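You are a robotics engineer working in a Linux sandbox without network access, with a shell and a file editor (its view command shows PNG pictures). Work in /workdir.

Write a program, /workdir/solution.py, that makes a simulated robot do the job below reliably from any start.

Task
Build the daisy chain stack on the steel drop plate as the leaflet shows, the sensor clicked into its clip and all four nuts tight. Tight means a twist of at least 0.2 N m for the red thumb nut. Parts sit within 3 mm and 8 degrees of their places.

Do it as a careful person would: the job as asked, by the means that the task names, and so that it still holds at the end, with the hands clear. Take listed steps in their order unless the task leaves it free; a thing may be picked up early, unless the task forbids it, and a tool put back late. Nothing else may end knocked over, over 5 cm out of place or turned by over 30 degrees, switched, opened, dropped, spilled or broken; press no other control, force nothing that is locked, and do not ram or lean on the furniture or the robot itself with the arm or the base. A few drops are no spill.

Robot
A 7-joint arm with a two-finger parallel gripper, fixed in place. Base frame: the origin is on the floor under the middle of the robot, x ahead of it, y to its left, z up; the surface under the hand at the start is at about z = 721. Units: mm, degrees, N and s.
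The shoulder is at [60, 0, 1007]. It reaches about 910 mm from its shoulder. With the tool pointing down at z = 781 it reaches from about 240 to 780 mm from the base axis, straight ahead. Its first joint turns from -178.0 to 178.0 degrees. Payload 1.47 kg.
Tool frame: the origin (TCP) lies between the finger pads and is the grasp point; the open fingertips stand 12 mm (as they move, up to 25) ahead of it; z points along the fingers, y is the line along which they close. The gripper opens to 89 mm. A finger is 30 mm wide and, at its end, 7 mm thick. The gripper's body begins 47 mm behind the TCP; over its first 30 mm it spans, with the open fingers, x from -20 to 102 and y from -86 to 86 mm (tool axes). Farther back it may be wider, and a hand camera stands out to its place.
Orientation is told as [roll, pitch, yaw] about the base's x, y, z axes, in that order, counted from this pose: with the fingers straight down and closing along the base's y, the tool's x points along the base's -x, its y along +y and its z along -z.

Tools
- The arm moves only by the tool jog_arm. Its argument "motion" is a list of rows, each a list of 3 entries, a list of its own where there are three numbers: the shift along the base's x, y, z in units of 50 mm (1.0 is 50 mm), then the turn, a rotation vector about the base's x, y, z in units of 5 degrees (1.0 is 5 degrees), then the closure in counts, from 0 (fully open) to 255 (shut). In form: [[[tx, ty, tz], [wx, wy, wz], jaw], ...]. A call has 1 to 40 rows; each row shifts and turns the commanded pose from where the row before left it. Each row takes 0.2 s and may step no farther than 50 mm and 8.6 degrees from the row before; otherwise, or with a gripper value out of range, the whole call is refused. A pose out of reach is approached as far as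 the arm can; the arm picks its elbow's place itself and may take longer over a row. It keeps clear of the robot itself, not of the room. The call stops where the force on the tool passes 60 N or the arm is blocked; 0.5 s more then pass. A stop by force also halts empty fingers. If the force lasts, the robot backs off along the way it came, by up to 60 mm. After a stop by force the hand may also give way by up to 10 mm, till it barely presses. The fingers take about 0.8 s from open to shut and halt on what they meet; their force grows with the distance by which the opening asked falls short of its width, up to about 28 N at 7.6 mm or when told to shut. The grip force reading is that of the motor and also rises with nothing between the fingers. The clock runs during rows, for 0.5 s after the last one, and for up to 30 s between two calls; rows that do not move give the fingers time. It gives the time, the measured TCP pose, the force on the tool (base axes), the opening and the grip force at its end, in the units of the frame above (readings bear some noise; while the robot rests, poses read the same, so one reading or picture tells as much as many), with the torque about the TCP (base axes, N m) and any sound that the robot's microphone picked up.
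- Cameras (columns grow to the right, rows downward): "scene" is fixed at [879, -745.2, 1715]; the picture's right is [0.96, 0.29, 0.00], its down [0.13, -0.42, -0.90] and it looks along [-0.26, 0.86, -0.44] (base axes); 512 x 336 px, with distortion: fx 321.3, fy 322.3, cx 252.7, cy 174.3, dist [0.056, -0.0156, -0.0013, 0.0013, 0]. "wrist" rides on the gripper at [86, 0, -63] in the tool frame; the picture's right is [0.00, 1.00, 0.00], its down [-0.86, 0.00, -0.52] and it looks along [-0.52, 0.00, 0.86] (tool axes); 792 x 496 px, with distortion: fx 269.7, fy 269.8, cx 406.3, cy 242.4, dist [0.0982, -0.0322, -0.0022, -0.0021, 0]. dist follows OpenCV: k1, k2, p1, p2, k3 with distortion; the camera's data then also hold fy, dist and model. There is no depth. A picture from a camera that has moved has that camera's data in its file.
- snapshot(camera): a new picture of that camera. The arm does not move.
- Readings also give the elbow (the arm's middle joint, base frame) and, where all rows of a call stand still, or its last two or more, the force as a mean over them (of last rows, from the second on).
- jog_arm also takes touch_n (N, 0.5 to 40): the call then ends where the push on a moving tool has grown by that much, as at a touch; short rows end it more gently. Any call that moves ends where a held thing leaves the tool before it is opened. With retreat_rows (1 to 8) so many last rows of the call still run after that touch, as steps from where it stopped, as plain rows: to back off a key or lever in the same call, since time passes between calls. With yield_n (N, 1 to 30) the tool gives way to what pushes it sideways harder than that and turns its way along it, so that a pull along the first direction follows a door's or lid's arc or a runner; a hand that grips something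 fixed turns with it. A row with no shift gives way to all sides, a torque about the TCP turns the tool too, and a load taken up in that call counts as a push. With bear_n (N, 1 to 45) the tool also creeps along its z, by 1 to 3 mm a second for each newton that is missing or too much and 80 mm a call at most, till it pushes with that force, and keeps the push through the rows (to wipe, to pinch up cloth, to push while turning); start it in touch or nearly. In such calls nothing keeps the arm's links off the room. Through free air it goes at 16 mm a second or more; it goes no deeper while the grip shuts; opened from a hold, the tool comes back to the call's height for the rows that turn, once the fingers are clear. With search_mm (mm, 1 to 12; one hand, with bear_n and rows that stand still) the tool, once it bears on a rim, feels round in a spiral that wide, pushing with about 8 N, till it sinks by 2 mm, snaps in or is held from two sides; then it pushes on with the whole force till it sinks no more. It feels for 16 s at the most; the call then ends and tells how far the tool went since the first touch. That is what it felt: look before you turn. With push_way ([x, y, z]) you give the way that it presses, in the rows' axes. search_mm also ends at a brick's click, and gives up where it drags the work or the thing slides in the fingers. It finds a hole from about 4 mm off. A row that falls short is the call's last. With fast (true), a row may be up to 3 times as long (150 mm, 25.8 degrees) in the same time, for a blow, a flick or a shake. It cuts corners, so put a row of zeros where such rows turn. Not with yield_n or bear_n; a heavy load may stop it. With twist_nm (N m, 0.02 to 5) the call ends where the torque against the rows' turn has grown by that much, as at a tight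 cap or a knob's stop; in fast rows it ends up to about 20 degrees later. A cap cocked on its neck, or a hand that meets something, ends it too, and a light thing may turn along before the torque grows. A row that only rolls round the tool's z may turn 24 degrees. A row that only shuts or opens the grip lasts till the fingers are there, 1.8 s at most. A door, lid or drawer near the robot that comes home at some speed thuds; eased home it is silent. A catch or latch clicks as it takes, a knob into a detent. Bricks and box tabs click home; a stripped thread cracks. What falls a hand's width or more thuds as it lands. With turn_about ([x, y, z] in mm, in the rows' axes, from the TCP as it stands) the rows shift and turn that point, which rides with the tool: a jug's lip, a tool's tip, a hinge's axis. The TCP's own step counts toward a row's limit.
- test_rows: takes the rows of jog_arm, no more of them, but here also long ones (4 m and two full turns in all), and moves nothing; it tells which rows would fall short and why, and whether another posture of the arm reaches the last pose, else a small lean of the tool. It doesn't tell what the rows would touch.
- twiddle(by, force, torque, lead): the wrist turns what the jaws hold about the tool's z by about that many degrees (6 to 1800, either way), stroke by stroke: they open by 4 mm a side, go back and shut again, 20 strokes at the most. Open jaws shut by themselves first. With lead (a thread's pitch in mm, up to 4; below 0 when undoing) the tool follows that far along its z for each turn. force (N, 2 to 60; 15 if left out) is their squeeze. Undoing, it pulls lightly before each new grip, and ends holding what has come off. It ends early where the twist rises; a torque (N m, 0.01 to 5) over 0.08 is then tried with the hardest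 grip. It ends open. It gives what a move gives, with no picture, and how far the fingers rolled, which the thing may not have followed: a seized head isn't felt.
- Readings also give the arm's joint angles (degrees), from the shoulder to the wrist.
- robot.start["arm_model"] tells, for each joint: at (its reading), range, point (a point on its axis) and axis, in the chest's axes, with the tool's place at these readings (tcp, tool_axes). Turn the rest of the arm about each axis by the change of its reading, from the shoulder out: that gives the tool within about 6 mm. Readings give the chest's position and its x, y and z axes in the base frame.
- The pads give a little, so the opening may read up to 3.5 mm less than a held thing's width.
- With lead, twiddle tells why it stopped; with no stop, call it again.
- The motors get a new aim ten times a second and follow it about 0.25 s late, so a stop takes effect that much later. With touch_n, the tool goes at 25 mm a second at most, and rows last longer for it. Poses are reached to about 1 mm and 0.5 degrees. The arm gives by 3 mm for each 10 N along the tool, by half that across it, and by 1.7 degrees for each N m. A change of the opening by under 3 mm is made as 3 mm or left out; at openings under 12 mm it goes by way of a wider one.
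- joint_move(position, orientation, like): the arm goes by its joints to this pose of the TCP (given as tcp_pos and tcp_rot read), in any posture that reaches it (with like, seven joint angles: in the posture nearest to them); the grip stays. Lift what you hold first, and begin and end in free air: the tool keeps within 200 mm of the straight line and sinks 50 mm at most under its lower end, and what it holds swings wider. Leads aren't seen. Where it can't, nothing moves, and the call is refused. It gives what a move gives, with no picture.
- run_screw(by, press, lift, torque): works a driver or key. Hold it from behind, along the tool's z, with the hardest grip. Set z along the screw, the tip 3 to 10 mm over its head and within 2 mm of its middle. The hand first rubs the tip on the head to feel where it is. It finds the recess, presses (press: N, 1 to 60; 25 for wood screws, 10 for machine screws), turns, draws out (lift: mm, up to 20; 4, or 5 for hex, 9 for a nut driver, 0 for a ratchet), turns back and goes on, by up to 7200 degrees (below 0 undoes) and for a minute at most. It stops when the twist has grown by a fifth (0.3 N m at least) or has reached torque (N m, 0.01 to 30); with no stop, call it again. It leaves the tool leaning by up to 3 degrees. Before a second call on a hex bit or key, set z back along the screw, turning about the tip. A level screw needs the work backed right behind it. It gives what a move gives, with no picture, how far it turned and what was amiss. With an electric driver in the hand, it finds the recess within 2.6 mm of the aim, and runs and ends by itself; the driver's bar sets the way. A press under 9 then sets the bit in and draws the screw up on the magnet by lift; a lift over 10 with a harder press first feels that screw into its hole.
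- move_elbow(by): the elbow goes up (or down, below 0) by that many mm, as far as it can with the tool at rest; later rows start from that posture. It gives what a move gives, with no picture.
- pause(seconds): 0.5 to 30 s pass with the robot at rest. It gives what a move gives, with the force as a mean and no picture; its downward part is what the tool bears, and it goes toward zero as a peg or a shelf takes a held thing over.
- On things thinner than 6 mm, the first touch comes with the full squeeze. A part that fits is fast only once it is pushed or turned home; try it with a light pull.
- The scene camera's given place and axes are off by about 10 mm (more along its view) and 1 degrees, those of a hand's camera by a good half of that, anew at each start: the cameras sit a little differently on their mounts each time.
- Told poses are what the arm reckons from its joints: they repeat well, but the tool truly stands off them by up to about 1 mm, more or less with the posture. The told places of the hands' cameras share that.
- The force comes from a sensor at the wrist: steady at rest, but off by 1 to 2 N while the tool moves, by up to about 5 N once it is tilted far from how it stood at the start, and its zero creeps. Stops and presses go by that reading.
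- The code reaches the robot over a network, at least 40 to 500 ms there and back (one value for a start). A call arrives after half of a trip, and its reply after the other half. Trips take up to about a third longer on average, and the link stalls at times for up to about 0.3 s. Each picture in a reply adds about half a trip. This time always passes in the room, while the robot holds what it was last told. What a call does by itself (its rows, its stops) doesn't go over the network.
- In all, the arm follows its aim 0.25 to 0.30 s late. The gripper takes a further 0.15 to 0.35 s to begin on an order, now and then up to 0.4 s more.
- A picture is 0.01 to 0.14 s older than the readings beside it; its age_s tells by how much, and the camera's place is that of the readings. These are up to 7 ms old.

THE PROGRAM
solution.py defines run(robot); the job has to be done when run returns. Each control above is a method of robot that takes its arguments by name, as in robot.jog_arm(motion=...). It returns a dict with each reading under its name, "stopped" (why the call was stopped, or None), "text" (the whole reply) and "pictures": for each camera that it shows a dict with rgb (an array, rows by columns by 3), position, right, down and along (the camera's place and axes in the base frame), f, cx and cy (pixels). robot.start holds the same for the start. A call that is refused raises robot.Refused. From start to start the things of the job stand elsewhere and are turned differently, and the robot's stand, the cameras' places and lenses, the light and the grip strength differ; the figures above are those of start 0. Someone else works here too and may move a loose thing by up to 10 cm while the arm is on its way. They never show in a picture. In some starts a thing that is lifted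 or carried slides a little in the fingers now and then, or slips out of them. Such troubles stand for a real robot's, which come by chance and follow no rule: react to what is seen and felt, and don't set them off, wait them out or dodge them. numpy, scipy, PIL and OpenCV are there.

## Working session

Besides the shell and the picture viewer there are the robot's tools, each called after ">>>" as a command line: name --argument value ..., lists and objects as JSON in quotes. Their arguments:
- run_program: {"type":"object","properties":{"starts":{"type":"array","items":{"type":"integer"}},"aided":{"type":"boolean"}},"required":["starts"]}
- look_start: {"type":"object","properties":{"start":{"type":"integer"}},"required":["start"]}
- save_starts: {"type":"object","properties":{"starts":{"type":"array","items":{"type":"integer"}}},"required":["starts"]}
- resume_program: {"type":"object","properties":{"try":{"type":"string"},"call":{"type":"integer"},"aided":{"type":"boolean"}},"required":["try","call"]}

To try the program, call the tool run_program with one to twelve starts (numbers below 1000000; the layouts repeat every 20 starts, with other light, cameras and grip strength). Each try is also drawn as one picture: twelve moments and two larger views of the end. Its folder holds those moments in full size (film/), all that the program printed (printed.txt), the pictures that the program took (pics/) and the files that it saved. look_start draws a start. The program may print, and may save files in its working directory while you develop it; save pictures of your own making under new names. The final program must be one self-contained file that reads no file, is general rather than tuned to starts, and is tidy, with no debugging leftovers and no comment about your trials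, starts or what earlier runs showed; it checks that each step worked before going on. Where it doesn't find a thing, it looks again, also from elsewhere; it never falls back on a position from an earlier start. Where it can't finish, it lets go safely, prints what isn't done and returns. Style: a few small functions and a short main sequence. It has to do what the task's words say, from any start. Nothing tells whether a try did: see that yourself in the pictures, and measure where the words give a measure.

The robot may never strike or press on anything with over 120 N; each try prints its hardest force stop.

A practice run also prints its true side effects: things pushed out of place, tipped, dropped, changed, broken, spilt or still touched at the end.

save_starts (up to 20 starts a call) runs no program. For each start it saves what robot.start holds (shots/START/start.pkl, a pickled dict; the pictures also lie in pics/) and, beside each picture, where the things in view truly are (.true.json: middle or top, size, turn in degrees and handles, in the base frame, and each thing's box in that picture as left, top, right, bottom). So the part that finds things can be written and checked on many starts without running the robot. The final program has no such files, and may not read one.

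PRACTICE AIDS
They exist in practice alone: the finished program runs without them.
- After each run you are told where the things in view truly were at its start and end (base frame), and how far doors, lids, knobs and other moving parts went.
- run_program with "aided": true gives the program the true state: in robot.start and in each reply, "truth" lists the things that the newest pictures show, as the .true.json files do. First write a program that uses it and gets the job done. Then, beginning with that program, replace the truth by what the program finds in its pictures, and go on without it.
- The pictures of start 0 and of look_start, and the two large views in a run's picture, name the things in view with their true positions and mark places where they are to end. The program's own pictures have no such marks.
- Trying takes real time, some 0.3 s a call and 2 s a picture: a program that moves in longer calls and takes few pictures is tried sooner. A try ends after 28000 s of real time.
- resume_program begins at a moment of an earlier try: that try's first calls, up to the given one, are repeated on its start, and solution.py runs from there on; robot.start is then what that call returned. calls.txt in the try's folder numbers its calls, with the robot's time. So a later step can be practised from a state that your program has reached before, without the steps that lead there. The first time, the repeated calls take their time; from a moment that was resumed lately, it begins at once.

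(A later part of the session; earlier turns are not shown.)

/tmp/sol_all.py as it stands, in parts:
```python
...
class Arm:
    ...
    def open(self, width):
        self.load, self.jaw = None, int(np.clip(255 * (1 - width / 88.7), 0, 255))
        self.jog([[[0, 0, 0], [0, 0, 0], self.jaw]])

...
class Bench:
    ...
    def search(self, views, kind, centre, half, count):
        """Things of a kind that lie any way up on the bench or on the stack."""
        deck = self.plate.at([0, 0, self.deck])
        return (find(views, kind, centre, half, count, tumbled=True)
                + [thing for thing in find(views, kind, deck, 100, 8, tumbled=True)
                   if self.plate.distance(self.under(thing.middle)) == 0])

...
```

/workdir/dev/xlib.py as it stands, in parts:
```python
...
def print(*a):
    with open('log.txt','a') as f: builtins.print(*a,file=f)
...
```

>>> run_program --starts '[43,44,45,50,32,33,114,35,36,37]' --aided true

```text
start 43: the program ran to its end; ended at 1692 s after 988 calls; force stops 0; side effects: none; picture: runs/015_start43/film.png
truly, at the start (base frame, mm): short silver spacer middle [439.0, 235.0, 725.0], turned 90.0 degrees; long brass spacer middle [289.0, 306.0, 725.0], turned 82.0 degrees; short silver spacer middle [474.0, 283.0, 725.0], turned -164.0 degrees; long brass spacer middle [509.0, 165.0, 725.0], turned 148.0 degrees; short silver spacer middle [545.0, 545.0, 719.0], turned -126.0 degrees; long brass spacer middle [548.0, 354.0, 731.0], turned -165.0 degrees; short silver spacer middle [605.0, 302.0, 719.0], turned 132.0 degrees; long brass spacer middle [722.0, 396.0, 725.0], turned -71.0 degrees; green daisy chain board middle [129.0, 594.0, 721.0], turned 35.0 degrees; blue daisy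 chain board middle [220.0, 460.0, 721.0], turned -71.0 degrees; red thumb nut middle [442.0, 608.0, 720.0], turned 99.0 degrees; red thumb nut middle [508.0, 391.0, 727.0], turned 71.0 degrees; red thumb nut middle [344.0, 401.0, 720.0], turned -128.0 degrees; red thumb nut middle [369.0, 240.0, 720.0], turned 174.0 degrees; red test lead middle [620.0, 159.0, 715.0]; red banana plug middle [701.0, 248.0, 719.0], turned -62.0 degrees
truly, at the end (base frame, mm): short silver spacer middle [285.0, 544.0, 733.0], turned 89.0 degrees; long brass spacer middle [284.0, 544.0, 752.0], turned -166.0 degrees; short silver spacer middle [360.0, 461.0, 733.0], turned -152.0 degrees; long brass spacer middle [361.0, 462.0, 752.0], turned 150.0 degrees; green daisy chain board middle [344.0, 523.0, 747.0], turned -47.0 degrees; blue daisy chain board middle [344.0, 523.0, 773.0], turned -48.0 degrees; red thumb nut middle [403.0, 501.0, 773.0], turned -23.0 degrees; red thumb nut middle [284.0, 544.0, 773.0], turned -143.0 degrees; red thumb nut middle [327.0, 584.0, 773.0], turned 35.0 degrees; red thumb nut middle [360.0, 462.0, 773.0], turned -32.0 degrees; purple shock sensor middle [408.0, 453.0, 739.0], turned 131.0 degrees; steel drop plate middle [355.0, 511.0, 743.0], turned -47.0 degrees; daisy chain stack leaflet middle [632.0, 699.0, 845.0], turned -42.0 degrees; red test lead middle [620.0, 159.0, 715.0]; red banana plug middle [701.0, 248.0, 719.0], turned -62.0 degrees

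start 44: the program ran to its end; ended at 1444 s after 990 calls; force stops 0; side effects: none; picture: runs/015_start44/film.png
truly, at the start (base frame, mm): short silver spacer middle [396.0, 295.0, 730.0], turned -89.0 degrees; long brass spacer middle [439.0, 541.0, 736.0], turned 90.0 degrees; long brass spacer middle [513.0, 536.0, 736.0], turned 78.0 degrees; short silver spacer middle [680.0, 295.0, 730.0], turned 30.0 degrees; long brass spacer middle [468.0, 464.0, 736.0], turned 104.0 degrees; short silver spacer middle [311.0, 337.0, 730.0], turned 126.0 degrees; long brass spacer middle [241.0, 354.0, 736.0], turned -178.0 degrees; green daisy chain board middle [313.0, 782.0, 732.0], turned 44.0 degrees; blue daisy chain board middle [247.0, 648.0, 732.0], turned -32.0 degrees; red thumb nut middle [500.0, 293.0, 737.0], turned -120.0 degrees; red thumb nut middle [720.0, 247.0, 731.0], turned 1.0 degrees; red thumb nut middle [532.0, 140.0, 731.0], turned 168.0 degrees; red thumb nut middle [336.0, 285.0, 731.0], turned -166.0 degrees; steel drop plate middle [373.0, 451.0, 754.0], turned -46.0 degrees
truly, at the end (base frame, mm): short silver spacer middle [303.0, 484.0, 744.0], turned -121.0 degrees; long brass spacer middle [303.0, 484.0, 763.0], turned -118.0 degrees; short silver spacer middle [379.0, 403.0, 744.0], turned -105.0 degrees; long brass spacer middle [379.0, 403.0, 763.0], turned 162.0 degrees; green daisy chain board middle [362.0, 464.0, 758.0], turned 133.0 degrees; blue daisy chain board middle [362.0, 463.0, 783.0], turned 134.0 degrees; red thumb nut middle [422.0, 442.0, 784.0], turned 22.0 degrees; red thumb nut middle [380.0, 402.0, 784.0], turned -8.0 degrees; red thumb nut middle [303.0, 484.0, 784.0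], turned 11.0 degrees; red thumb nut middle [345.0, 523.0, 784.0], turned -28.0 degrees; purple shock sensor middle [428.0, 394.0, 750.0], turned 135.0 degrees; steel drop plate middle [373.0, 451.0, 754.0], turned -47.0 degrees; daisy chain stack leaflet middle [600.0, 670.0, 856.0], turned -46.0 degrees; red banana plug middle [672.0, 193.0, 730.0], turned -47.0 degrees; red test lead middle [599.0, 77.0, 726.0]; red banana plug middle [688.0, 122.0, 730.0], turned -34.0 degrees

start 45: the program ran to its end; ended at 1228 s after 932 calls; force stops 0; side effects: none; picture: runs/015_start45/film.png
truly, at the start (base frame, mm): short silver spacer middle [508.0, 194.0, 730.0], turned 119.0 degrees; long brass spacer middle [268.0, 279.0, 736.0], turned -22.0 degrees; short silver spacer middle [255.0, 374.0, 730.0], turned -22.0 degrees; long brass spacer middle [316.0, 684.0, 736.0], turned 144.0 degrees; short silver spacer middle [387.0, 180.0, 730.0], turned 178.0 degrees; long brass spacer middle [310.0, 373.0, 736.0], turned -85.0 degrees; short silver spacer middle [581.0, 250.0, 730.0], turned 164.0 degrees; long brass spacer middle [283.0, 338.0, 736.0], turned 51.0 degrees; green daisy chain board middle [109.0, 461.0, 732.0], turned 97.0 degrees; blue daisy chain board middle [203.0, 661.0, 732.0], turned 56.0 degrees; red thumb nut middle [428.0, 318.0, 737.0], turned 4.0 degrees; red thumb nut middle [452.0, 514.0, 731.0], turned -122.0 degrees; red thumb nut middle [442.0, 626.0, 731.0], turned 108.0 degrees; red thumb nut middle [395.0, 601.0, 731.0], turned 123.0 degrees; purple shock sensor middle [127.0, 712.0, 732.0], turned 1.0 degrees; steel drop plate middle [289.0, 500.0, 754.0], turned -39.0 degrees
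truly, at the end (base frame, mm): short silver spacer middle [339.0, 497.0, 744.0], turned -143.0 degrees; long brass spacer middle [252.0, 568.0, 763.0], turned -161.0 degrees; long brass spacer middle [339.0, 497.0, 763.0], turned 55.0 degrees; green daisy chain board middle [277.0, 510.0, 758.0], turned -40.0 degrees; blue daisy chain board middle [277.0, 511.0, 784.0], turned -39.0 degrees; red thumb nut middle [428.0, 318.0, 737.0], turned 4.0 degrees; red thumb nut middle [252.0, 568.0, 784.0], turned 146.0 degrees; red thumb nut middle [442.0, 626.0, 731.0], turned 108.0 degrees; red thumb nut middle [395.0, 601.0, 731.0], turned 123.0 degrees; purple shock sensor middle [350.0, 450.0, 750.0], turned 50.0 degrees; steel drop plate middle [289.0, 500.0, 754.0], turned -39.0 degrees; daisy chain stack leaflet middle [444.0, 811.0, 856.0], turned -36.0 degrees; red banana plug middle [672.0, 247.0, 730.0], turned -54.0 degrees
Stopped: no loose thumb nut was found. Not fitted: thumb nut, thumb nut, thumb nut

start 50: the program ran to its end; ended at 1591 s after 1024 calls; force stops 0; side effects: none; picture: runs/015_start50/film.png
truly, at the start (base frame, mm): short silver spacer middle [488.0, 595.0, 718.0], turned 85.0 degrees; long brass spacer middle [348.0, 267.0, 724.0], turned -46.0 degrees; short silver spacer middle [283.0, 419.0, 718.0], turned -164.0 degrees; long brass spacer middle [530.0, 261.0, 730.0], turned 28.0 degrees; long brass spacer middle [571.0, 408.0, 724.0], turned 174.0 degrees; short silver spacer middle [520.0, 481.0, 718.0], turned -174.0 degrees; long brass spacer middle [677.0, 213.0, 724.0], turned 66.0 degrees; green daisy chain board middle [168.0, 515.0, 720.0], turned -65.0 degrees; blue daisy chain board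 middle [379.0, 726.0, 720.0], turned -162.0 degrees; red thumb nut middle [664.0, 377.0, 719.0], turned 161.0 degrees; red thumb nut middle [481.0, 49.0, 719.0], turned -162.0 degrees; red thumb nut middle [603.0, 309.0, 725.0], turned 91.0 degrees; red thumb nut middle [466.0, 285.0, 720.0], turned -14.0 degrees; purple shock sensor middle [465.0, 546.0, 720.0], turned 47.0 degrees
truly, at the end (base frame, mm): short silver spacer middle [345.0, 468.0, 732.0], turned -75.0 degrees; long brass spacer middle [344.0, 468.0, 751.0], turned 57.0 degrees; long brass spacer middle [414.0, 380.0, 751.0], turned -177.0 degrees; green daisy chain board middle [402.0, 442.0, 746.0], turned -52.0 degrees; blue daisy chain board middle [402.0, 443.0, 772.0], turned -51.0 degrees; red thumb nut middle [344.0, 468.0, 772.0], turned 109.0 degrees; red thumb nut middle [414.0, 380.0, 772.0], turned -20.0 degrees; red thumb nut middle [459.0, 416.0, 772.0], turned -15.0 degrees; red thumb nut middle [390.0, 504.0, 772.0], turned 38.0 degrees; purple shock sensor middle [461.0, 368.0, 738.0], turned 131.0 degrees; steel drop plate middle [412.0, 430.0, 742.0], turned -52.0 degrees; daisy chain stack leaflet middle [674.0, 581.0, 845.0], turned -50.0 degrees; red banana plug middle [664.0, 124.0, 718.0], turned -48.0 degrees; red test lead middle [597.0, 32.0, 714.0]; red banana plug middle [702.0, 98.0, 718.0], turned -57.0 degrees

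start 32: the program ran to its end; ended at 1382 s after 879 calls; force stops 0; side effects: none; picture: runs/015_start32/film.png
truly, at the start (base frame, mm): short silver spacer middle [490.0, 483.0, 732.0], turned -163.0 degrees; long brass spacer middle [359.0, 596.0, 738.0], turned -164.0 degrees; long brass spacer middle [268.0, 354.0, 738.0], turned -11.0 degrees; short silver spacer middle [124.0, 522.0, 732.0], turned -38.0 degrees; long brass spacer middle [520.0, 531.0, 738.0], turned -160.0 degrees; short silver spacer middle [288.0, 313.0, 732.0], turned 38.0 degrees; long brass spacer middle [448.0, 341.0, 744.0], turned -145.0 degrees; green daisy chain board middle [285.0, 681.0, 735.0], turned -144.0 degrees; blue daisy chain board middle [133.0, 714.0, 735.0], turned 65.0 degrees; red thumb nut middle [532.0, 232.0, 734.0], turned -151.0 degrees; red thumb nut middle [416.0, 284.0, 740.0], turned 112.0 degrees; red thumb nut middle [413.0, 559.0, 734.0], turned 39.0 degrees; red thumb nut middle [390.0, 222.0, 740.0], turned 154.0 degrees; purple shock sensor middle [406.0, 634.0, 734.0], turned -175.0 degrees
truly, at the end (base frame, mm): short silver spacer middle [209.0, 513.0, 746.0], turned 90.0 degrees; short silver spacer middle [285.0, 431.0, 746.0], turned -143.0 degrees; long brass spacer middle [285.0, 431.0, 766.0], turned 43.0 degrees; long brass spacer middle [209.0, 513.0, 766.0], turned -116.0 degrees; green daisy chain board middle [268.0, 492.0, 761.0], turned -48.0 degrees; blue daisy chain board middle [268.0, 492.0, 786.0], turned -47.0 degrees; red thumb nut middle [285.0, 430.0, 787.0], turned 31.0 degrees; red thumb nut middle [328.0, 469.0, 787.0], turned -109.0 degrees; red thumb nut middle [252.0, 552.0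, 787.0], turned -38.0 degrees; red thumb nut middle [209.0, 513.0, 787.0], turned -94.0 degrees; purple shock sensor middle [332.0, 421.0, 753.0], turned 134.0 degrees; steel drop plate middle [279.0, 480.0, 757.0], turned -48.0 degrees; red banana plug middle [582.0, 252.0, 732.0], turned -47.0 degrees; daisy chain stack leaflet middle [535.0, 725.0, 859.0], turned -49.0 degrees; red test lead middle [517.0, 150.0, 729.0]; red banana plug middle [632.0, 199.0, 732.0], turned -60.0 degrees

start 33: the program ran to its end; ended at 1300 s after 890 calls; force stops 0; side effects: none; picture: runs/015_start33/film.png
truly, at the start (base frame, mm): short silver spacer middle [391.0, 358.0, 735.0], turned -43.0 degrees; long brass spacer middle [588.0, 265.0, 741.0], turned 42.0 degrees; short silver spacer middle [754.0, 351.0, 735.0], turned -85.0 degrees; long brass spacer middle [338.0, 348.0, 741.0], turned -26.0 degrees; short silver spacer middle [630.0, 168.0, 741.0], turned -77.0 degrees; long brass spacer middle [656.0, 100.0, 741.0], turned -142.0 degrees; short silver spacer middle [638.0, 342.0, 735.0], turned 14.0 degrees; long brass spacer middle [507.0, 55.0, 741.0], turned -22.0 degrees; green daisy chain board middle [434.0, 225.0, 737.0], turned 89.0 degrees; blue daisy chain board middle [276.0, 452.0, 737.0], turned 175.0 degrees; red thumb nut middle [526.0, 473.0, 736.0], turned -59.0 degrees; red thumb nut middle [707.0, 106.0, 736.0], turned -70.0 degrees; red thumb nut middle [582.0, 15.0, 736.0], turned -98.0 degrees; red thumb nut middle [620.0, 400.0, 736.0], turned -6.0 degrees; purple shock sensor middle [572.0, 439.0, 737.0], turned -141.0 degrees; steel drop plate middle [491.0, 373.0, 759.0], turned -52.0 degrees
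truly, at the end (base frame, mm): short silver spacer middle [494.0, 323.0, 749.0], turned 116.0 degrees; short silver spacer middle [424.0, 410.0, 749.0], turned 72.0 degrees; long brass spacer middle [493.0, 322.0, 768.0], turned -55.0 degrees; long brass spacer middle [424.0, 410.0, 768.0], turned 5.0 degrees; green daisy chain board middle [481.0, 385.0, 763.0], turned -51.0 degrees; blue daisy chain board middle [482.0, 384.0, 788.0], turned -52.0 degrees; red thumb nut middle [469.0, 447.0, 789.0], turned -69.0 degrees; red thumb nut middle [424.0, 411.0, 789.0], turned -54.0 degrees; red thumb nut middle [493.0, 323.0, 789.0], turned 102.0 degrees; red thumb nut middle [539.0, 359.0, 789.0], turned -76.0 degrees; purple shock sensor middle [540.0, 310.0, 755.0], turned 38.0 degrees; steel drop plate middle [491.0, 372.0, 759.0], turned -52.0 degrees; daisy chain stack leaflet middle [668.0, 641.0, 861.0], turned -56.0 degrees; red banana plug middle [750.0, 69.0, 735.0], turned -21.0 degrees; red banana plug middle [785.0, 51.0, 735.0], turned -40.0 degrees; red test lead middle [696.0, -32.0, 731.0]

start 114: the program ran to its end; ended at 1503 s after 1049 calls; force stops 0; side effects: none; picture: runs/015_start114/film.png
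truly, at the start (base frame, mm): short silver spacer middle [700.0, 416.0, 718.0], turned 89.0 degrees; long brass spacer middle [516.0, 56.0, 724.0], turned -147.0 degrees; short silver spacer middle [582.0, 387.0, 718.0], turned -78.0 degrees; long brass spacer middle [427.0, 278.0, 724.0], turned 72.0 degrees; short silver spacer middle [403.0, 201.0, 718.0], turned -127.0 degrees; long brass spacer middle [461.0, 244.0, 724.0], turned 65.0 degrees; short silver spacer middle [653.0, 136.0, 718.0], turned -5.0 degrees; long brass spacer middle [378.0, 538.0, 724.0], turned -25.0 degrees; green daisy chain board middle [252.0, 538.0, 721.0], turned 30.0 degrees; blue daisy chain board middle [545.0, 526.0, 721.0], turned -25.0 degrees; red thumb nut middle [820.0, 353.0, 720.0], turned 179.0 degrees; red thumb nut middle [596.0, 226.0, 726.0], turned 164.0 degrees; red thumb nut middle [696.0, 352.0, 724.0], turned -44.0 degrees; red thumb nut middle [443.0, 160.0, 720.0], turned 137.0 degrees; purple shock sensor middle [413.0, 584.0, 720.0], turned -180.0 degrees; steel drop plate middle [448.0, 420.0, 743.0], turned -49.0 degrees
truly, at the end (base frame, mm): short silver spacer middle [378.0, 455.0, 732.0], turned -57.0 degrees; long brass spacer middle [449.0, 370.0, 752.0], turned -125.0 degrees; long brass spacer middle [377.0, 456.0, 752.0], turned -4.0 degrees; short silver spacer middle [449.0, 370.0, 732.0], turned 84.0 degrees; green daisy chain board middle [436.0, 431.0, 747.0], turned -50.0 degrees; blue daisy chain board middle [436.0, 431.0, 772.0], turned -49.0 degrees; red thumb nut middle [450.0, 370.0, 773.0], turned -117.0 degrees; red thumb nut middle [494.0, 407.0, 773.0], turned -84.0 degrees; red thumb nut middle [422.0, 493.0, 773.0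], turned -74.0 degrees; red thumb nut middle [378.0, 456.0, 773.0], turned -79.0 degrees; purple shock sensor middle [497.0, 359.0, 738.0], turned 130.0 degrees; steel drop plate middle [446.0, 419.0, 743.0], turned -50.0 degrees; red test lead middle [671.0, 89.0, 715.0]; daisy chain stack leaflet middle [702.0, 664.0, 845.0], turned -50.0 degrees; red banana plug middle [773.0, 157.0, 718.0], turned -65.0 degrees; red banana plug middle [780.0, 122.0, 718.0], turned -66.0 degrees

start 35: the program ran to its end; ended at 1421 s after 954 calls; force stops 0; side effects: none; picture: runs/015_start35/film.png
truly, at the start (base frame, mm): short silver spacer middle [497.0, 312.0, 741.0], turned -102.0 degrees; long brass spacer middle [464.0, 367.0, 747.0], turned -123.0 degrees; short silver spacer middle [608.0, 336.0, 735.0], turned -69.0 degrees; long brass spacer middle [454.0, 510.0, 741.0], turned -88.0 degrees; short silver spacer middle [158.0, 494.0, 735.0], turned -149.0 degrees; long brass spacer middle [436.0, 247.0, 747.0], turned -20.0 degrees; short silver spacer middle [304.0, 245.0, 735.0], turned -166.0 degrees; long brass spacer middle [276.0, 290.0, 741.0], turned 142.0 degrees; green daisy chain board middle [29.0, 580.0, 737.0], turned -133.0 degrees; blue daisy chain board middle [145.0, 666.0, 737.0], turned -32.0 degrees; red thumb nut middle [521.0, 192.0, 736.0], turned -153.0 degrees; red thumb nut middle [444.0, 192.0, 736.0], turned -168.0 degrees; red thumb nut middle [305.0, 362.0, 736.0], turned 35.0 degrees; red thumb nut middle [574.0, 297.0, 736.0], turned -148.0 degrees; purple shock sensor middle [316.0, 629.0, 737.0], turned -108.0 degrees; steel drop plate middle [286.0, 508.0, 759.0], turned -43.0 degrees
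truly, at the end (base frame, mm): long brass spacer middle [212.0, 532.0, 768.0], turned -82.0 degrees; short silver spacer middle [212.0, 532.0, 749.0], turned -175.0 degrees; long brass spacer middle [295.0, 457.0, 768.0], turned 73.0 degrees; green daisy chain board middle [272.0, 516.0, 763.0], turned -43.0 degrees; blue daisy chain board middle [272.0, 516.0, 789.0], turned 137.0 degrees; red thumb nut middle [294.0, 457.0, 789.0], turned -67.0 degrees; red thumb nut middle [333.0, 500.0, 789.0], turned 55.0 degrees; red thumb nut middle [250.0, 575.0, 789.0], turned 178.0 degrees; red thumb nut middle [211.0, 532.0, 789.0], turned -1.0 degrees; purple shock sensor middle [343.0, 452.0, 755.0], turned 137.0 degrees; steel drop plate middle [284.0, 505.0, 759.0], turned -42.0 degrees; daisy chain stack leaflet middle [496.0, 663.0, 861.0], turned -43.0 degrees; red banana plug middle [600.0, 281.0, 735.0], turned -32.0 degrees; red test lead middle [540.0, 156.0, 731.0]

start 36: the program ran to its end; ended at 1257 s after 905 calls; force stops 0; side effects: none; picture: runs/015_start36/film.png
truly, at the start (base frame, mm): short silver spacer middle [373.0, 588.0, 729.0], turned 29.0 degrees; long brass spacer middle [389.0, 229.0, 741.0], turned 43.0 degrees; long brass spacer middle [466.0, 281.0, 741.0], turned 53.0 degrees; short silver spacer middle [193.0, 354.0, 729.0], turned 137.0 degrees; long brass spacer middle [492.0, 473.0, 735.0], turned 152.0 degrees; short silver spacer middle [584.0, 176.0, 729.0], turned 69.0 degrees; long brass spacer middle [452.0, 397.0, 735.0], turned 70.0 degrees; green daisy chain board middle [161.0, 564.0, 731.0], turned -38.0 degrees; blue daisy chain board middle [254.0, 700.0, 731.0], turned 58.0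 degrees; red thumb nut middle [557.0, 386.0, 730.0], turned -13.0 degrees; red thumb nut middle [501.0, 150.0, 730.0], turned 100.0 degrees; red thumb nut middle [199.0, 425.0, 730.0], turned -33.0 degrees; red thumb nut middle [264.0, 354.0, 730.0], turned -135.0 degrees; purple shock sensor middle [82.0, 495.0, 731.0], turned -69.0 degrees; red test lead middle [550.0, 29.0, 725.0]; red banana plug middle [633.0, 110.0, 729.0], turned -47.0 degrees
truly, at the end (base frame, mm): short silver spacer middle [321.0, 386.0, 743.0], turned -142.0 degrees; long brass spacer middle [246.0, 469.0, 762.0], turned 123.0 degrees; short silver spacer middle [246.0, 468.0, 743.0], turned 132.0 degrees; long brass spacer middle [321.0, 386.0, 762.0], turned 42.0 degrees; green daisy chain board middle [305.0, 448.0, 757.0], turned -48.0 degrees; blue daisy chain board middle [304.0, 447.0, 783.0], turned -48.0 degrees; red thumb nut middle [246.0, 469.0, 783.0], turned 140.0 degrees; red thumb nut middle [321.0, 385.0, 783.0], turned -70.0 degrees; red thumb nut middle [364.0, 424.0, 783.0], turned 59.0 degrees; red thumb nut middle [289.0, 507.0, 783.0], turned 50.0 degrees; purple shock sensor middle [369.0, 376.0, 749.0], turned -48.0 degrees; steel drop plate middle [316.0, 435.0, 753.0], turned -48.0 degrees; daisy chain stack leaflet middle [627.0, 612.0, 855.0], turned -51.0 degrees; red banana plug middle [633.0, 110.0, 729.0], turned -47.0 degrees; red test lead middle [550.0, 29.0, 725.0]

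start 37: the program ran to its end; ended at 1565 s after 952 calls; force stops 0; side effects: none; picture: runs/015_start37/film.png
truly, at the start (base frame, mm): short silver spacer middle [417.0, 593.0, 729.0], turned 138.0 degrees; long brass spacer middle [597.0, 275.0, 735.0], turned -43.0 degrees; short silver spacer middle [374.0, 116.0, 729.0], turned 73.0 degrees; long brass spacer middle [417.0, 271.0, 741.0], turned 175.0 degrees; short silver spacer middle [551.0, 474.0, 729.0], turned -24.0 degrees; long brass spacer middle [360.0, 543.0, 735.0], turned 14.0 degrees; short silver spacer middle [577.0, 209.0, 729.0], turned 81.0 degrees; long brass spacer middle [217.0, 434.0, 735.0], turned 105.0 degrees; green daisy chain board middle [63.0, 524.0, 731.0], turned -55.0 degrees; blue daisy chain board middle [183.0, 662.0, 731.0], turned -57.0 degrees; red thumb nut middle [271.0, 283.0, 730.0], turned -46.0 degrees; red thumb nut middle [537.0, 193.0, 730.0], turned -50.0 degrees; red thumb nut middle [427.0, 501.0, 730.0], turned 42.0 degrees; red thumb nut middle [519.0, 417.0, 730.0], turned 76.0 degrees; purple shock sensor middle [317.0, 665.0, 731.0], turned 134.0 degrees; steel drop plate middle [304.0, 452.0, 753.0], turned -49.0 degrees
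truly, at the end (base frame, mm): long brass spacer middle [310.0, 402.0, 762.0], turned -53.0 degrees; short silver spacer middle [238.0, 486.0, 743.0], turned 108.0 degrees; long brass spacer middle [237.0, 486.0, 762.0], turned -152.0 degrees; short silver spacer middle [311.0, 402.0, 743.0], turned 124.0 degrees; green daisy chain board middle [296.0, 463.0, 757.0], turned -49.0 degrees; blue daisy chain board middle [295.0, 464.0, 783.0], turned -49.0 degrees; red thumb nut middle [354.0, 440.0, 783.0], turned 68.0 degrees; red thumb nut middle [311.0, 402.0, 783.0], turned 138.0 degrees; red thumb nut middle [281.0, 524.0, 783.0], turned 103.0 degrees; red thumb nut middle [237.0, 486.0, 783.0], turned -133.0 degrees; purple shock sensor middle [358.0, 391.0, 749.0], turned -47.0 degrees; steel drop plate middle [306.0, 451.0, 753.0], turned -49.0 degrees; daisy chain stack leaflet middle [477.0, 737.0, 856.0], turned -46.0 degrees; red banana plug middle [575.0, 154.0, 729.0], turned -22.0 degrees; red test lead middle [542.0, 38.0, 725.0]
```

```bash
cd /workdir; dev/M 015 | sed 's/np.float64//g'
```

```text
== 015_start114 done at: 253 296 333 400 446 487 527 569 604 638 680 873 998 1126 1371 
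  put_on.feel_way_in the sensor doesn't find its way in @116
  put_on.feel_way_in the thumb nut doesn't find its way in @857
  NUTCHECK [-61.0, (0.2, -0.13, True, 2), -63.0, (0.25, 0.01, True, 1), -62.0, (0.3, -0.07, True, 17), -74.0] @970
  NUTCHECK [-65.0, (0.2, 0.04, True, 0), -66.0, (0.25, 0.06, True, 0), -66.0, (0.3, -0.13, False, 27), -84.0] @996
  NUTCHECK [-66.0, (0.2, -0.07, True, 12), -74.0, (0.25, -0.13, True, 23), -79.0, (0.3, 0.06, True, 0), -79.0] @1022
  NUTCHECK [-117.0, (0.2, 0.12, True, 0), -117.0, (0.25, 0.15, True, 0), -117.0, (0.3, 0.11, True, 0), -117.0] @1048
== 015_start32 done at: 158 197 237 279 343 392 434 477 513 582 628 780 934 1078 1235 
  pick.grasp the silver spacer has moved @197
  NUTCHECK [-38.0, (0.2, -0.01, True, 0), -37.0, (0.25, 0.08, True, 0), -38.0, (0.3, 0.02, True, 0), -38.0] @800
  NUTCHECK [-106.0, (0.2, -0.08, True, 18), -107.0, (0.25, 0.05, True, 0), -107.0, (0.3, 0.0, False, 28), -108.0] @826
  NUTCHECK [-91.0, (0.2, 0.09, True, 0), -91.0, (0.25, 0.0, False, 28), -92.0, (0.3, -0.06, False, 28), -94.0] @852
  NUTCHECK [33.0, (0.2, 0.06, True, 1), 32.0, (0.25, 0.08, True, 8), 32.0, (0.3, -0.09, False, 28), 31.0] @878
== 015_start33 done at: 200 245 287 327 392 440 479 512 545 581 622 751 895 1019 1154 
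  NUTCHECK [-67.0, (0.2, 0.15, True, 0), -68.0, (0.25, 0.06, True, 3), -68.0, (0.3, -0.04, False, 28), -69.0] @811
  NUTCHECK [-74.0, (0.2, 0.01, True, 23), -75.0, (0.25, -0.03, True, 1), -75.0, (0.3, -0.05, False, 28), -76.0] @837
  NUTCHECK [-52.0, (0.2, -0.11, False, 28), -53.0, (0.25, 0.01, True, 19), -54.0, (0.3, 0.04, True, 22), -55.0] @863
  NUTCHECK [103.0, (0.2, -0.02, True, 0), 103.0, (0.25, 0.05, True, 3), 103.0, (0.3, -0.11, False, 28), 102.0] @889
== 015_start35 done at: 229 293 348 389 470 522 563 598 634 680 728 853 983 1141 1269 
   the silver spacer doesn't show on its seat @175
  pick.grasp the silver spacer has moved @193
  NUTCHECK [-176.0, (0.2, -0.05, True, 11), -177.0, (0.25, 0.09, True, 0), -176.0, (0.3, -0.11, False, 28), 178.0] @875
  NUTCHECK [56.0, (0.2, 0.07, True, 4), 56.0, (0.25, 0.11, True, 9), 56.0, (0.3, 0.09, True, 13), 55.0] @901
  NUTCHECK [3.0, (0.2, -0.02, True, 15), 2.0, (0.25, -0.03, True, 22), 1.0, (0.3, -0.01, False, 28), -1.0] @927
  NUTCHECK [-65.0, (0.2, 0.0, True, 10), -65.0, (0.25, 0.06, True, 16), -66.0, (0.3, 0.04, False, 28), -67.0] @953
== 015_start36 done at: 163 206 252 288 364 402 446 494 528 561 604 740 866 1003 1140 
  locate.look_closely.plan_grasp.choose it is out of reach @169
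  NUTCHECK [53.0, (0.2, -0.14, True, 1), 52.0, (0.25, 0.18, True, 0), 52.0, (0.3, -0.06, True, 1), 50.0] @826
  NUTCHECK [59.0, (0.2, 0.14, True, 0), 59.0, (0.25, 0.16, True, 0), 59.0, (0.3, 0.18, True, 0), 59.0] @852
  NUTCHECK [148.0, (0.2, -0.12, True, 2), 146.0, (0.25, 0.05, True, 0), 146.0, (0.3, -0.11, True, 6), 140.0] @878
  NUTCHECK [-66.0, (0.2, 0.15, True, 0), -66.0, (0.25, 0.08, True, 2), -68.0, (0.3, -0.02, True, 2), -70.0] @904
== 015_start37 done at: 272 327 378 419 459 502 542 587 626 725 768 939 1106 1259 1416 
  pick.grasp the brass spacer has moved @426
  NUTCHECK [103.0, (0.2, 0.12, True, 0), 103.0, (0.25, -0.05, True, 4), 103.0, (0.3, 0.07, True, 2), 103.0] @873
  NUTCHECK [68.0, (0.2, 0.08, True, 0), 68.0, (0.25, 0.01, True, 0), 68.0, (0.3, 0.07, True, 0), 68.0] @899
  NUTCHECK [-132.0, (0.2, 0.1, True, 0), -132.0, (0.25, 0.04, True, 3), -132.0, (0.3, 0.03, True, 5), -133.0] @925
  NUTCHECK [141.0, (0.2, -0.12, True, 15), 140.0, (0.25, -0.02, False, 28), 139.0, (0.3, -0.05, True, 18), 138.0] @951
== 015_start43 done at: 213 297 345 419 496 599 644 687 740 820 865 1013 1202 1360 1510 
  pick.rise.move. the silver spacer slipped out of the fingers @218
  put_on.line_up.follow_plate.look_at.travel.move. the silver spacer slipped out of the fingers @273
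  put_on.line_up the green board has slid in the fingers @333
  NUTCHECK [40.0, (0.2, 0.09, True, 0), 40.0, (0.25, -0.07, True, 10), 36.0, (0.3, 0.03, True, 11), 35.0] @907
  NUTCHECK [-21.0, (0.2, 0.04, True, 0), -21.0, (0.25, -0.07, False, 27), -23.0, (0.3, -0.02, True, 1), -23.0] @933
  NUTCHECK [-133.0, (0.2, -0.12, True, 12), -143.0, (0.25, 0.07, True, 0), -143.0, (0.3, 0.06, True, 1), -143.0] @960
  NUTCHECK [-23.0, (0.2, -0.03, True, 0), -24.0, (0.25, 0.0, True, 7), -32.0, (0.3, 0.03, True, 2), -32.0] @987
== 015_start44 done at: 266 299 336 370 408 449 485 523 588 628 670 817 973 1138 1304 
  fetch the sensor won't stand upright @144
  NUTCHECK [-26.0, (0.2, 0.0, True, 3), -26.0, (0.25, -0.07, False, 27), -27.0, (0.3, 0.0, False, 27), -28.0] @911
  NUTCHECK [23.0, (0.2, 0.04, True, 0), 23.0, (0.25, -0.01, True, 6), 23.0, (0.3, -0.05, False, 28), 22.0] @937
  NUTCHECK [13.0, (0.2, 0.09, True, 0), 13.0, (0.25, -0.02, True, 3), 12.0, (0.3, -0.03, False, 28), 11.0] @963
  NUTCHECK [-7.0, (0.2, -0.03, True, 4), -7.0, (0.25, -0.02, True, 9), -8.0, (0.3, 0.0, False, 28), -8.0] @989
== 015_start45 done at: 198 249 291 333 374 420 463 500 574 638 689 829 
  pick.grasp the brass spacer has moved @404
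  locate no loose thumb nut was found @600,648,696,743,790,837,884,931
== 015_start50 done at: 330 369 414 487 524 566 614 653 690 731 853 993 1127 1299 1443 
  pick.grasp something is in the fingers' way @71,90
  pick.rise.move. the blue board slipped out of the fingers @523
  pick.plan_grasp.choose it is out of reach @538
  NUTCHECK [42.0, (0.2, -0.04, True, 0), 42.0, (0.25, 0.06, True, 0), 42.0, (0.3, 0.08, False, 27), 38.0] @945
  NUTCHECK [1.0, (0.2, 0.01, True, 3), -3.0, (0.25, -0.01, True, 1), -5.0, (0.3, -0.12, True, 12), -15.0] @971
  NUTCHECK [111.0, (0.2, -0.02, True, 12), 110.0, (0.25, -0.01, True, 19), 109.0, (0.3, 0.06, True, 0), 109.0] @997
  NUTCHECK [-17.0, (0.2, 0.05, True, 1), -16.0, (0.25, -0.06, True, 13), -17.0, (0.3, -0.09, False, 27), -20.0] @1023
```

```bash
cd /workdir; cat > dev/N <<'E'
#!/usr/bin/env python
import sys,re,glob
for d in sorted(glob.glob('/workdir/runs/%s*'%sys.argv[1])):
    print('==',d[-12:]); o=[]; j=0; tz=[0,0]
    for l in open(d+'/log.txt'):
        m=re.search(r'Tz (\S+) w (\S+) J7 (\S+)',l)
        if 'DONE thumb' in l: print('  ',' | '.join(o)); o=[]
        if not m: continue
        if 'regrip_nut.open' in l: pass
        if 'screw_down' in l and 'twist_nm' in l and ('STOP' in l or 'run_stroke' not in l):
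            t=float(re.search(r"twist_nm': (?:np.float64\()?([\d.]+)",l)[1])
            o.append('%s pre%.2f t%.2f %d%s end%.2f'%('S' if 'run_stroke' in l else 'T',tz[-1]-tz[-2] if 'run_stroke' not in l else 0,t,float(m[3])-j,'*' if 'STOP' in l else '',float(m[1])))
        j=float(m[3]); tz.append(float(m[1]))
E
chmod +x dev/N; dev/N 015; grep "_check_nuts" runs/015_start43/log.txt | awk '$1>=936 && $1<=960' | cut -c1-170
```

```text
== 015_start114
   S pre0.00 t0.15 103* end-0.12 | T pre0.01 t0.31 9* end-0.08
   S pre0.00 t0.15 111* end-0.12 | T pre-0.03 t0.35 9* end0.07
   S pre0.00 t0.15 109* end-0.06 | T pre-0.01 t0.33 9* end-0.19
   S pre0.00 t0.12 11* end-0.13 | T pre-0.03 t0.35 40* end-0.04
== /015_start32
   S pre0.00 t0.15 101* end-0.06 | T pre0.01 t0.31 55 end0.22 | T pre0.07 t0.23 1* end-0.07
   S pre0.00 t0.12 67* end-0.09 | T pre0.01 t0.31 55 end0.19 | T pre0.10 t0.20 0* end-0.16
   S pre0.00 t0.12 14* end-0.09 | T pre-0.02 t0.34 54 end0.25 | T pre0.07 t0.23 1* end-0.14
   S pre0.00 t0.12 33* end-0.12 | T pre-0.10 t0.42 57 end0.08 | T pre0.02 t0.28 4* end-0.13
== /015_start33
   S pre0.00 t0.15 103* end-0.10 | T pre0.00 t0.32 27* end0.00
   S pre0.00 t0.12 10* end-0.14 | T pre-0.07 t0.39 53 end0.19 | T pre0.05 t0.25 1* end-0.03
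   S pre0.00 t0.12 43* end-0.11 | T pre0.07 t0.25 38* end-0.04
   S pre0.00 t0.12 29* end-0.10 | T pre0.00 t0.32 26* end-0.03
== /015_start35
   S pre0.00 t0.15 98* end-0.11 | T pre0.04 t0.28 10* end-0.16
   S pre0.00 t0.12 12* end-0.21 | T pre0.03 t0.29 8* end-0.14
   S pre0.00 t0.12 90* end-0.11 | T pre0.00 t0.32 35* end-0.11
   S pre0.00 t0.12 63* end-0.14 | T pre0.01 t0.31 41* end-0.06
== /015_start36
   S pre0.00 t0.15 82* end-0.10 | T pre-0.01 t0.33 20* end-0.17
   S pre0.00 t0.12 70* end-0.07 | T pre-0.03 t0.35 27* end-0.21
   S pre0.00 t0.12 45* end-0.03 | T pre0.06 t0.26 18* end-0.13
   S pre0.00 t0.12 14* end-0.03 | T pre0.11 t0.21 9* end-0.10
== /015_start37
   S pre0.00 t0.12 55* end-0.04 | T pre-0.04 t0.36 54 end0.25 | T pre-0.07 t0.37 55 end0.09 | T pre0.04 t0.24 10* end-0.02
   S pre0.00 t0.12 13* end-0.03 | T pre0.00 t0.32 56 end0.22 | T pre-0.07 t0.37 56 end0.28 | T pre0.02 t0.26 22* end-0.01
   S pre0.00 t0.12 23* end-0.06 | T pre-0.09 t0.41 54 end0.26 | T pre0.06 t0.24 0* end-0.06
   S pre0.00 t0.12 17* end-0.06 | T pre0.01 t0.31 41* end0.00
== /015_start43
   S pre0.00 t0.12 74* end-0.09 | T pre0.04 t0.28 29* end-0.15
   S pre0.00 t0.12 44* end-0.10 | T pre-0.01 t0.33 41* end-0.12
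   S pre0.00 t0.12 92* end-0.09 | T pre0.06 t0.26 20* end-0.14
   S pre0.00 t0.12 32* end-0.11 | T pre0.05 t0.27 15* end-0.22
== /015_start44
   S pre0.00 t0.15 114* end0.03 | T pre0.01 t0.31 54 end0.18 | T pre-0.03 t0.33 55 end0.03 | T pre0.00 t0.28 12* end0.03
   S pre0.00 t0.12 93* end-0.08 | T pre0.01 t0.31 53 end0.17 | T pre0.01 t0.29 53 end0.22 | T pre0.05 t0.23 1* end0.04
   S pre0.00 t0.12 66* end-0.07 | T pre0.05 t0.27 55 end0.16 | T pre0.07 t0.23 55 end0.23 | T pre0.04 t0.24 54 end0.25 | T pre0.06 t0.20 0* end0.00
   S pre0.00 t0.12 29* end-0.14 | T pre0.00 t0.32 55 end0.10 | T pre0.04 t0.26 2* end0.00
== /015_start45
   S pre0.00 t0.15 110* end0.04 | T pre0.00 t0.32 24* end0.03
== /015_start50
   S pre0.00 t0.12 106* end-0.07 | T pre-0.01 t0.33 22* end-0.15
   S pre0.00 t0.15 106* end-0.15 | T pre0.08 t0.24 2* end-0.21
   S pre0.00 t0.15 94* end-0.12 | T pre-0.01 t0.33 11* end-0.07
   S pre0.00 t0.12 39* end-0.03 | T pre-0.11 t0.43 33* end-0.06
936 1595 _check_nuts.travel.move  [285.3, 545.1, 828.2] [0.1, -0.2, -12.2] F [0.5, 0.0, 0.5] Tz 0.0 w 50.0 J7 -87   
937 1596 _check_nuts.travel.move  [284.8, 545.3, 796.2] [0.1, -0.1, -12.0] F [0.9, 0.2, 0.7] Tz 0.0 w 50.0 J7 -86   
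939 1598 _check_nuts.regrip_nut.open  [285.0, 545.5, 795.3] [0.1, -0.1, -12.0] F [0.7, 0.3, 0.7] Tz -0.01 w 38.1 J7 -86   
940 1600 _check_nuts.regrip_nut.roll  [285.2, 545.5, 795.3] [0.0, -0.3, 61.8] F [0.3, 0.3, 0.6] Tz 0.0 w 38.1 J7 -153   
941 1601 _check_nuts.regrip_nut.move  [284.7, 544.9, 795.6] [0.0, -0.3, 61.6] F [0.3, 0.2, 0.7] Tz -0.01 w 38.1 J7 -153   
942 1602 _check_nuts.regrip_nut.shut.open  [284.7, 544.9, 795.6] [0.0, -0.3, 61.6] F [0.3, 0.3, 0.5] Tz -0.13 w 23.4 J7 -153   
943 1607 _check_nuts.roll {'twist_nm': 0.32} [284.9, 544.9, 795.6] [0.0, -0.3, 48.0] F [0.2, -1.2, 1.2] Tz -0.12 w 24.1 J7 -140   STOP stopped in row 11: the torque grew 
944 1609 _check_nuts.open  [284.9, 544.9, 795.6] [0.0, -0.4, 48.1] F [0.3, -0.1, 0.5] Tz 0.0 w 50.0 J7 -140   
946 1611 _check_nuts.regrip_nut.open  [284.9, 544.9, 795.6] [0.0, -0.4, 48.1] F [0.4, 0.1, 0.5] Tz 0.0 w 38.1 J7 -140   
947 1612 _check_nuts.regrip_nut.roll  [284.6, 544.9, 795.7] [-0.1, -0.4, 68.1] F [0.6, 0.4, 0.3] Tz -0.01 w 38.1 J7 -158   
948 1621 _check_nuts.regrip_nut.move  [285.0, 544.9, 795.7] [0.0, -0.6, 133.9] F [0.4, 0.3, 0.3] Tz 0.0 w 38.1 J7 107   
949 1623 _check_nuts.regrip_nut.move  [285.3, 544.8, 795.4] [0.1, -0.6, 67.9] F [0.5, 0.4, 0.7] Tz 0.0 w 38.1 J7 168   
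950 1625 _check_nuts.regrip_nut.shut.open  [284.7, 545.1, 795.2] [0.1, -0.5, 68.1] F [-1.2, 1.3, 0.9] Tz 0.07 w 24.5 J7 168   
951 1626 _check_nuts.roll {'twist_nm': 0.18} [284.8, 545.1, 795.1] [0.2, -0.5, 67.6] F [-0.4, 1.5, 0.6] Tz -0.12 w 24.5 J7 168   STOP stopped in row 2: the torque grew by
952 1628 _check_nuts.open  [284.8, 545.1, 795.1] [0.1, -0.5, 67.6] F [0.6, 0.5, 0.6] Tz 0.0 w 50.8 J7 168   
954 1630 _check_nuts.regrip_nut.open  [284.7, 545.1, 795.1] [0.1, -0.5, 67.6] F [0.7, 0.4, 0.6] Tz 0.0 w 38.8 J7 168   
955 1634 _check_nuts.regrip_nut.roll  [285.1, 545.7, 795.5] [0.2, -0.7, 35.9] F [0.9, 0.8, 0.8] Tz 0.0 w 38.8 J7 -128   
956 1634 _check_nuts.regrip_nut.move  [284.3, 545.1, 794.9] [0.1, -0.6, 35.9] F [0.5, 0.5, 0.6] Tz 0.0 w 38.8 J7 -128   
957 1636 _check_nuts.regrip_nut.shut.open  [285.0, 544.5, 794.9] [0.0, -0.6, 35.9] F [1.6, -0.2, 0.7] Tz 0.06 w 24.5 J7 -128   
958 1637 _check_nuts.roll {'twist_nm': 0.24} [285.0, 544.6, 794.9] [-0.1, -0.6, 34.5] F [0.7, -1.0, 1.3] Tz -0.24 w 24.5 J7 -127   STOP stopped in row 3: the torque grew 
959 1639 _check_nuts.open  [285.0, 544.6, 794.9] [-0.1, -0.6, 34.8] F [0.6, 0.3, 0.6] Tz 0.0 w 50.8 J7 -127   
```

```bash
cd /workdir; awk '$1>=545 && $1<=612' runs/015_start45/log.txt | sed -E "s/fetch\.|\.move|'|,//g; s/ +/ /g; s/F \[.*J7/J7/" | grep -v "sweep.view_from" | cut -c1-260
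```

```text
545 812 screw_down.run_stroke.roll {twist_nm: 0.15} [251.7 567.5 806.8] [-0.2 0.3 -72.2] J7 -24 STOP stopped in row 6: the torque grew by the amount asked
546 813 screw_down.regrip_nut.open [251.7 567.6 806.9] [-0.2 0.3 -72.2] J7 -24 
547 815 screw_down.regrip_nut.roll [252.1 567.8 806.8] [-0.1 0.0 63.5] J7 -148 
548 816 screw_down.regrip_nut [252.1 567.6 806.8] [-0.2 0.0 63.3] J7 -148 
549 818 screw_down.regrip_nut.shut.open [250.9 568.2 805.8] [-0.1 0.0 63.4] J7 -148 
550 822 screw_down.roll {twist_nm: 0.32} [250.6 568.0 805.7] [0.0 0.2 37.2] J7 -124 STOP stopped in row 10: the torque grew by the amount asked
551 823 let_go.open [250.6 568.0 805.7] [0.0 0.2 37.2] J7 -124 
552 825 let_go.rise [251.0 567.4 838.5] [0.0 0.1 37.2] J7 -125 
553 826 on_seat.open [250.9 567.5 838.3] [0.0 0.2 37.2] J7 -125 
554 828 on_seat.follow_plate.look_at.travel [217.2 579.4 838.2] [-0.1 0.2 31.5] J7 -116 
556 829 on_seat.follow_plate.look_at.travel [285.0 557.9 839.4] [0.0 0.2 31.5] J7 -124 
557 829 > on_seat.follow_plate steel [289.5 500.97 724.3 ] yaw -39.3 tilt 0.0/-12 s=0.31 match 0.33
557 829 > on_seat.rate thumb [251.25 568.95 778.13] yaw -39.3 tilt 0.0/-12 s=0.68 loc [-72.66 28.38 53.83]
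557 829 > .do_step DONE thumb nut
558 831 raise_elbow {by: 200} [285.6 557.6 839.6] [-0.1 0.1 31.5] J7 -139 
559 832 locate.open [285.4 557.7 839.6] [-0.1 0.1 31.5] J7 -139 
561 841 locate.look_closely.look_at.travel [349.3 617.5 839.6] [-0.2 -0.1 97.8] J7 132 
562 843 locate.look_closely.look_at.travel [354.5 621.9 839.2] [-0.2 0.0 75.7] J7 154 
564 845 locate.look_closely.look_at.travel [432.7 578.3 839.4] [-0.1 -0.1 75.8] J7 146 
565 845 > locate.look_closely.find thumb nut: thumb [441.7 627.04 724.3 ] yaw 0.0 tilt 0.0/156 s=0.73 | thumb [394.63 601.6 724.3 ] yaw 0.0 tilt 0.0/131 s=0.71
567 848 locate.look_closely.look_at.travel [354.5 622.3 839.1] [-0.2 0.0 75.8] J7 154 
569 850 locate.look_closely.look_at.travel [432.3 578.5 839.8] [-0.1 0.0 75.8] J7 146 
570 850 > locate.look_closely.find thumb nut: thumb [441.74 627.05 724.3 ] yaw 0.0 tilt 0.0/81 s=0.73 | thumb [394.69 601.57 724.3 ] yaw 0.0 tilt 0.0/126 s=0.71
572 853 locate.look_closely.look_at.travel [354.7 622.0 839.6] [-0.3 0.0 75.7] J7 154 
574 855 locate.look_closely.look_at.travel [433.3 578.3 839.6] [-0.1 0.0 75.8] J7 146 
575 855 > locate.look_closely.find thumb nut: thumb [441.83 627.16 724.3 ] yaw 0.0 tilt 0.0/96 s=0.73 | thumb [394.7 601.63 724.3 ] yaw 0.0 tilt 0.0/106 s=0.71
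577 859 locate.look_closely.look_at.travel [355.8 622.1 840.0] [-0.1 -0.1 75.9] J7 154 
579 861 locate.look_closely.look_at.travel [432.9 578.4 840.0] [0.0 -0.1 76.0] J7 146 
580 861 > locate.look_closely.find thumb nut: thumb [441.57 626.99 724.3 ] yaw 0.0 tilt 0.0/103 s=0.73 | thumb [394.58 601.57 724.3 ] yaw 0.0 tilt 0.0/117 s=0.71
582 864 locate.look_closely.look_at.travel [353.9 621.7 839.9] [-0.1 -0.1 75.9] J7 153 
584 867 locate.look_closely.look_at.travel [432.7 578.2 839.3] [-0.1 0.0 75.8] J7 146 
585 867 > locate.look_closely.find thumb nut: thumb [441.81 626.93 724.3 ] yaw 0.0 tilt 0.0/86 s=0.72 | thumb [394.8 601.54 724.3 ] yaw 0.0 tilt 0.0/113 s=0.71
587 870 locate.look_closely.look_at.travel [354.9 621.9 839.3] [-0.2 0.0 75.7] J7 154 
589 872 locate.look_closely.look_at.travel [433.1 578.2 839.2] [-0.1 0.0 75.8] J7 146 
590 872 > locate.look_closely.find thumb nut: thumb [441.82 627.28 724.3 ] yaw 0.0 tilt 0.0/137 s=0.72 | thumb [394.75 601.77 724.3 ] yaw 0.0 tilt 0.0/130 s=0.71
592 875 locate.look_closely.look_at.travel [354.9 621.9 839.6] [-0.3 0.0 75.8] J7 154 
594 877 locate.look_closely.look_at.travel [433.0 579.1 839.5] [-0.1 0.0 75.8] J7 147 
595 877 > locate.look_closely.find thumb nut: thumb [441.86 627.05 724.3 ] yaw 0.0 tilt 0.0/67 s=0.73 | thumb [394.73 601.61 724.3 ] yaw 0.0 tilt 0.0/119 s=0.71
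597 880 locate.look_closely.look_at.travel [355.1 622.2 839.5] [-0.3 0.0 75.7] J7 154 
599 882 locate.look_closely.look_at.travel [432.7 578.2 839.5] [-0.1 -0.1 75.8] J7 146 
600 882 > locate.look_closely.find thumb nut: thumb [441.81 626.87 724.3 ] yaw 0.0 tilt 0.0/93 s=0.73 | thumb [394.73 601.4 724.3 ] yaw 0.0 tilt 0.0/122 s=0.71
600 882 MISHAP locate no loose thumb nut was found
601 884 recover.let_go.open [433.4 578.2 839.5] [-0.1 0.0 75.8] J7 146 
602 885 on_seat.open [433.4 578.2 839.5] [-0.1 0.0 75.8] J7 146 
603 888 on_seat.follow_plate.look_at.travel [308.5 513.9 840.0] [0.3 -0.1 100.5] J7 124 
605 889 on_seat.follow_plate.look_at.travel [368.9 480.3 839.9] [0.0 0.0 100.5] J7 117 
606 889 > on_seat.follow_plate steel [289.26 500.14 724.3 ] yaw -39.3 tilt 0.0/-15 s=0.44 match 0.47
606 889 > on_seat.rate thumb [337.43 497.14 780.6 ] yaw -39.3 tilt 0.0/-15 s=0.00 loc [39.18 28.18 56.3 ]
607 891 raise_elbow {by: 200} [369.1 480.6 840.4] [-0.1 0.0 100.5] J7 124 
608 893 locate.open [368.9 479.4 840.1] [-0.1 0.0 100.5] J7 124 
610 895 locate.look_closely.look_at.travel [355.0 621.5 840.2] [-0.2 0.0 75.5] J7 158 
612 897 locate.look_closely.look_at.travel [432.0 578.5 839.9] [0.0 -0.2 75.9] J7 150 
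```

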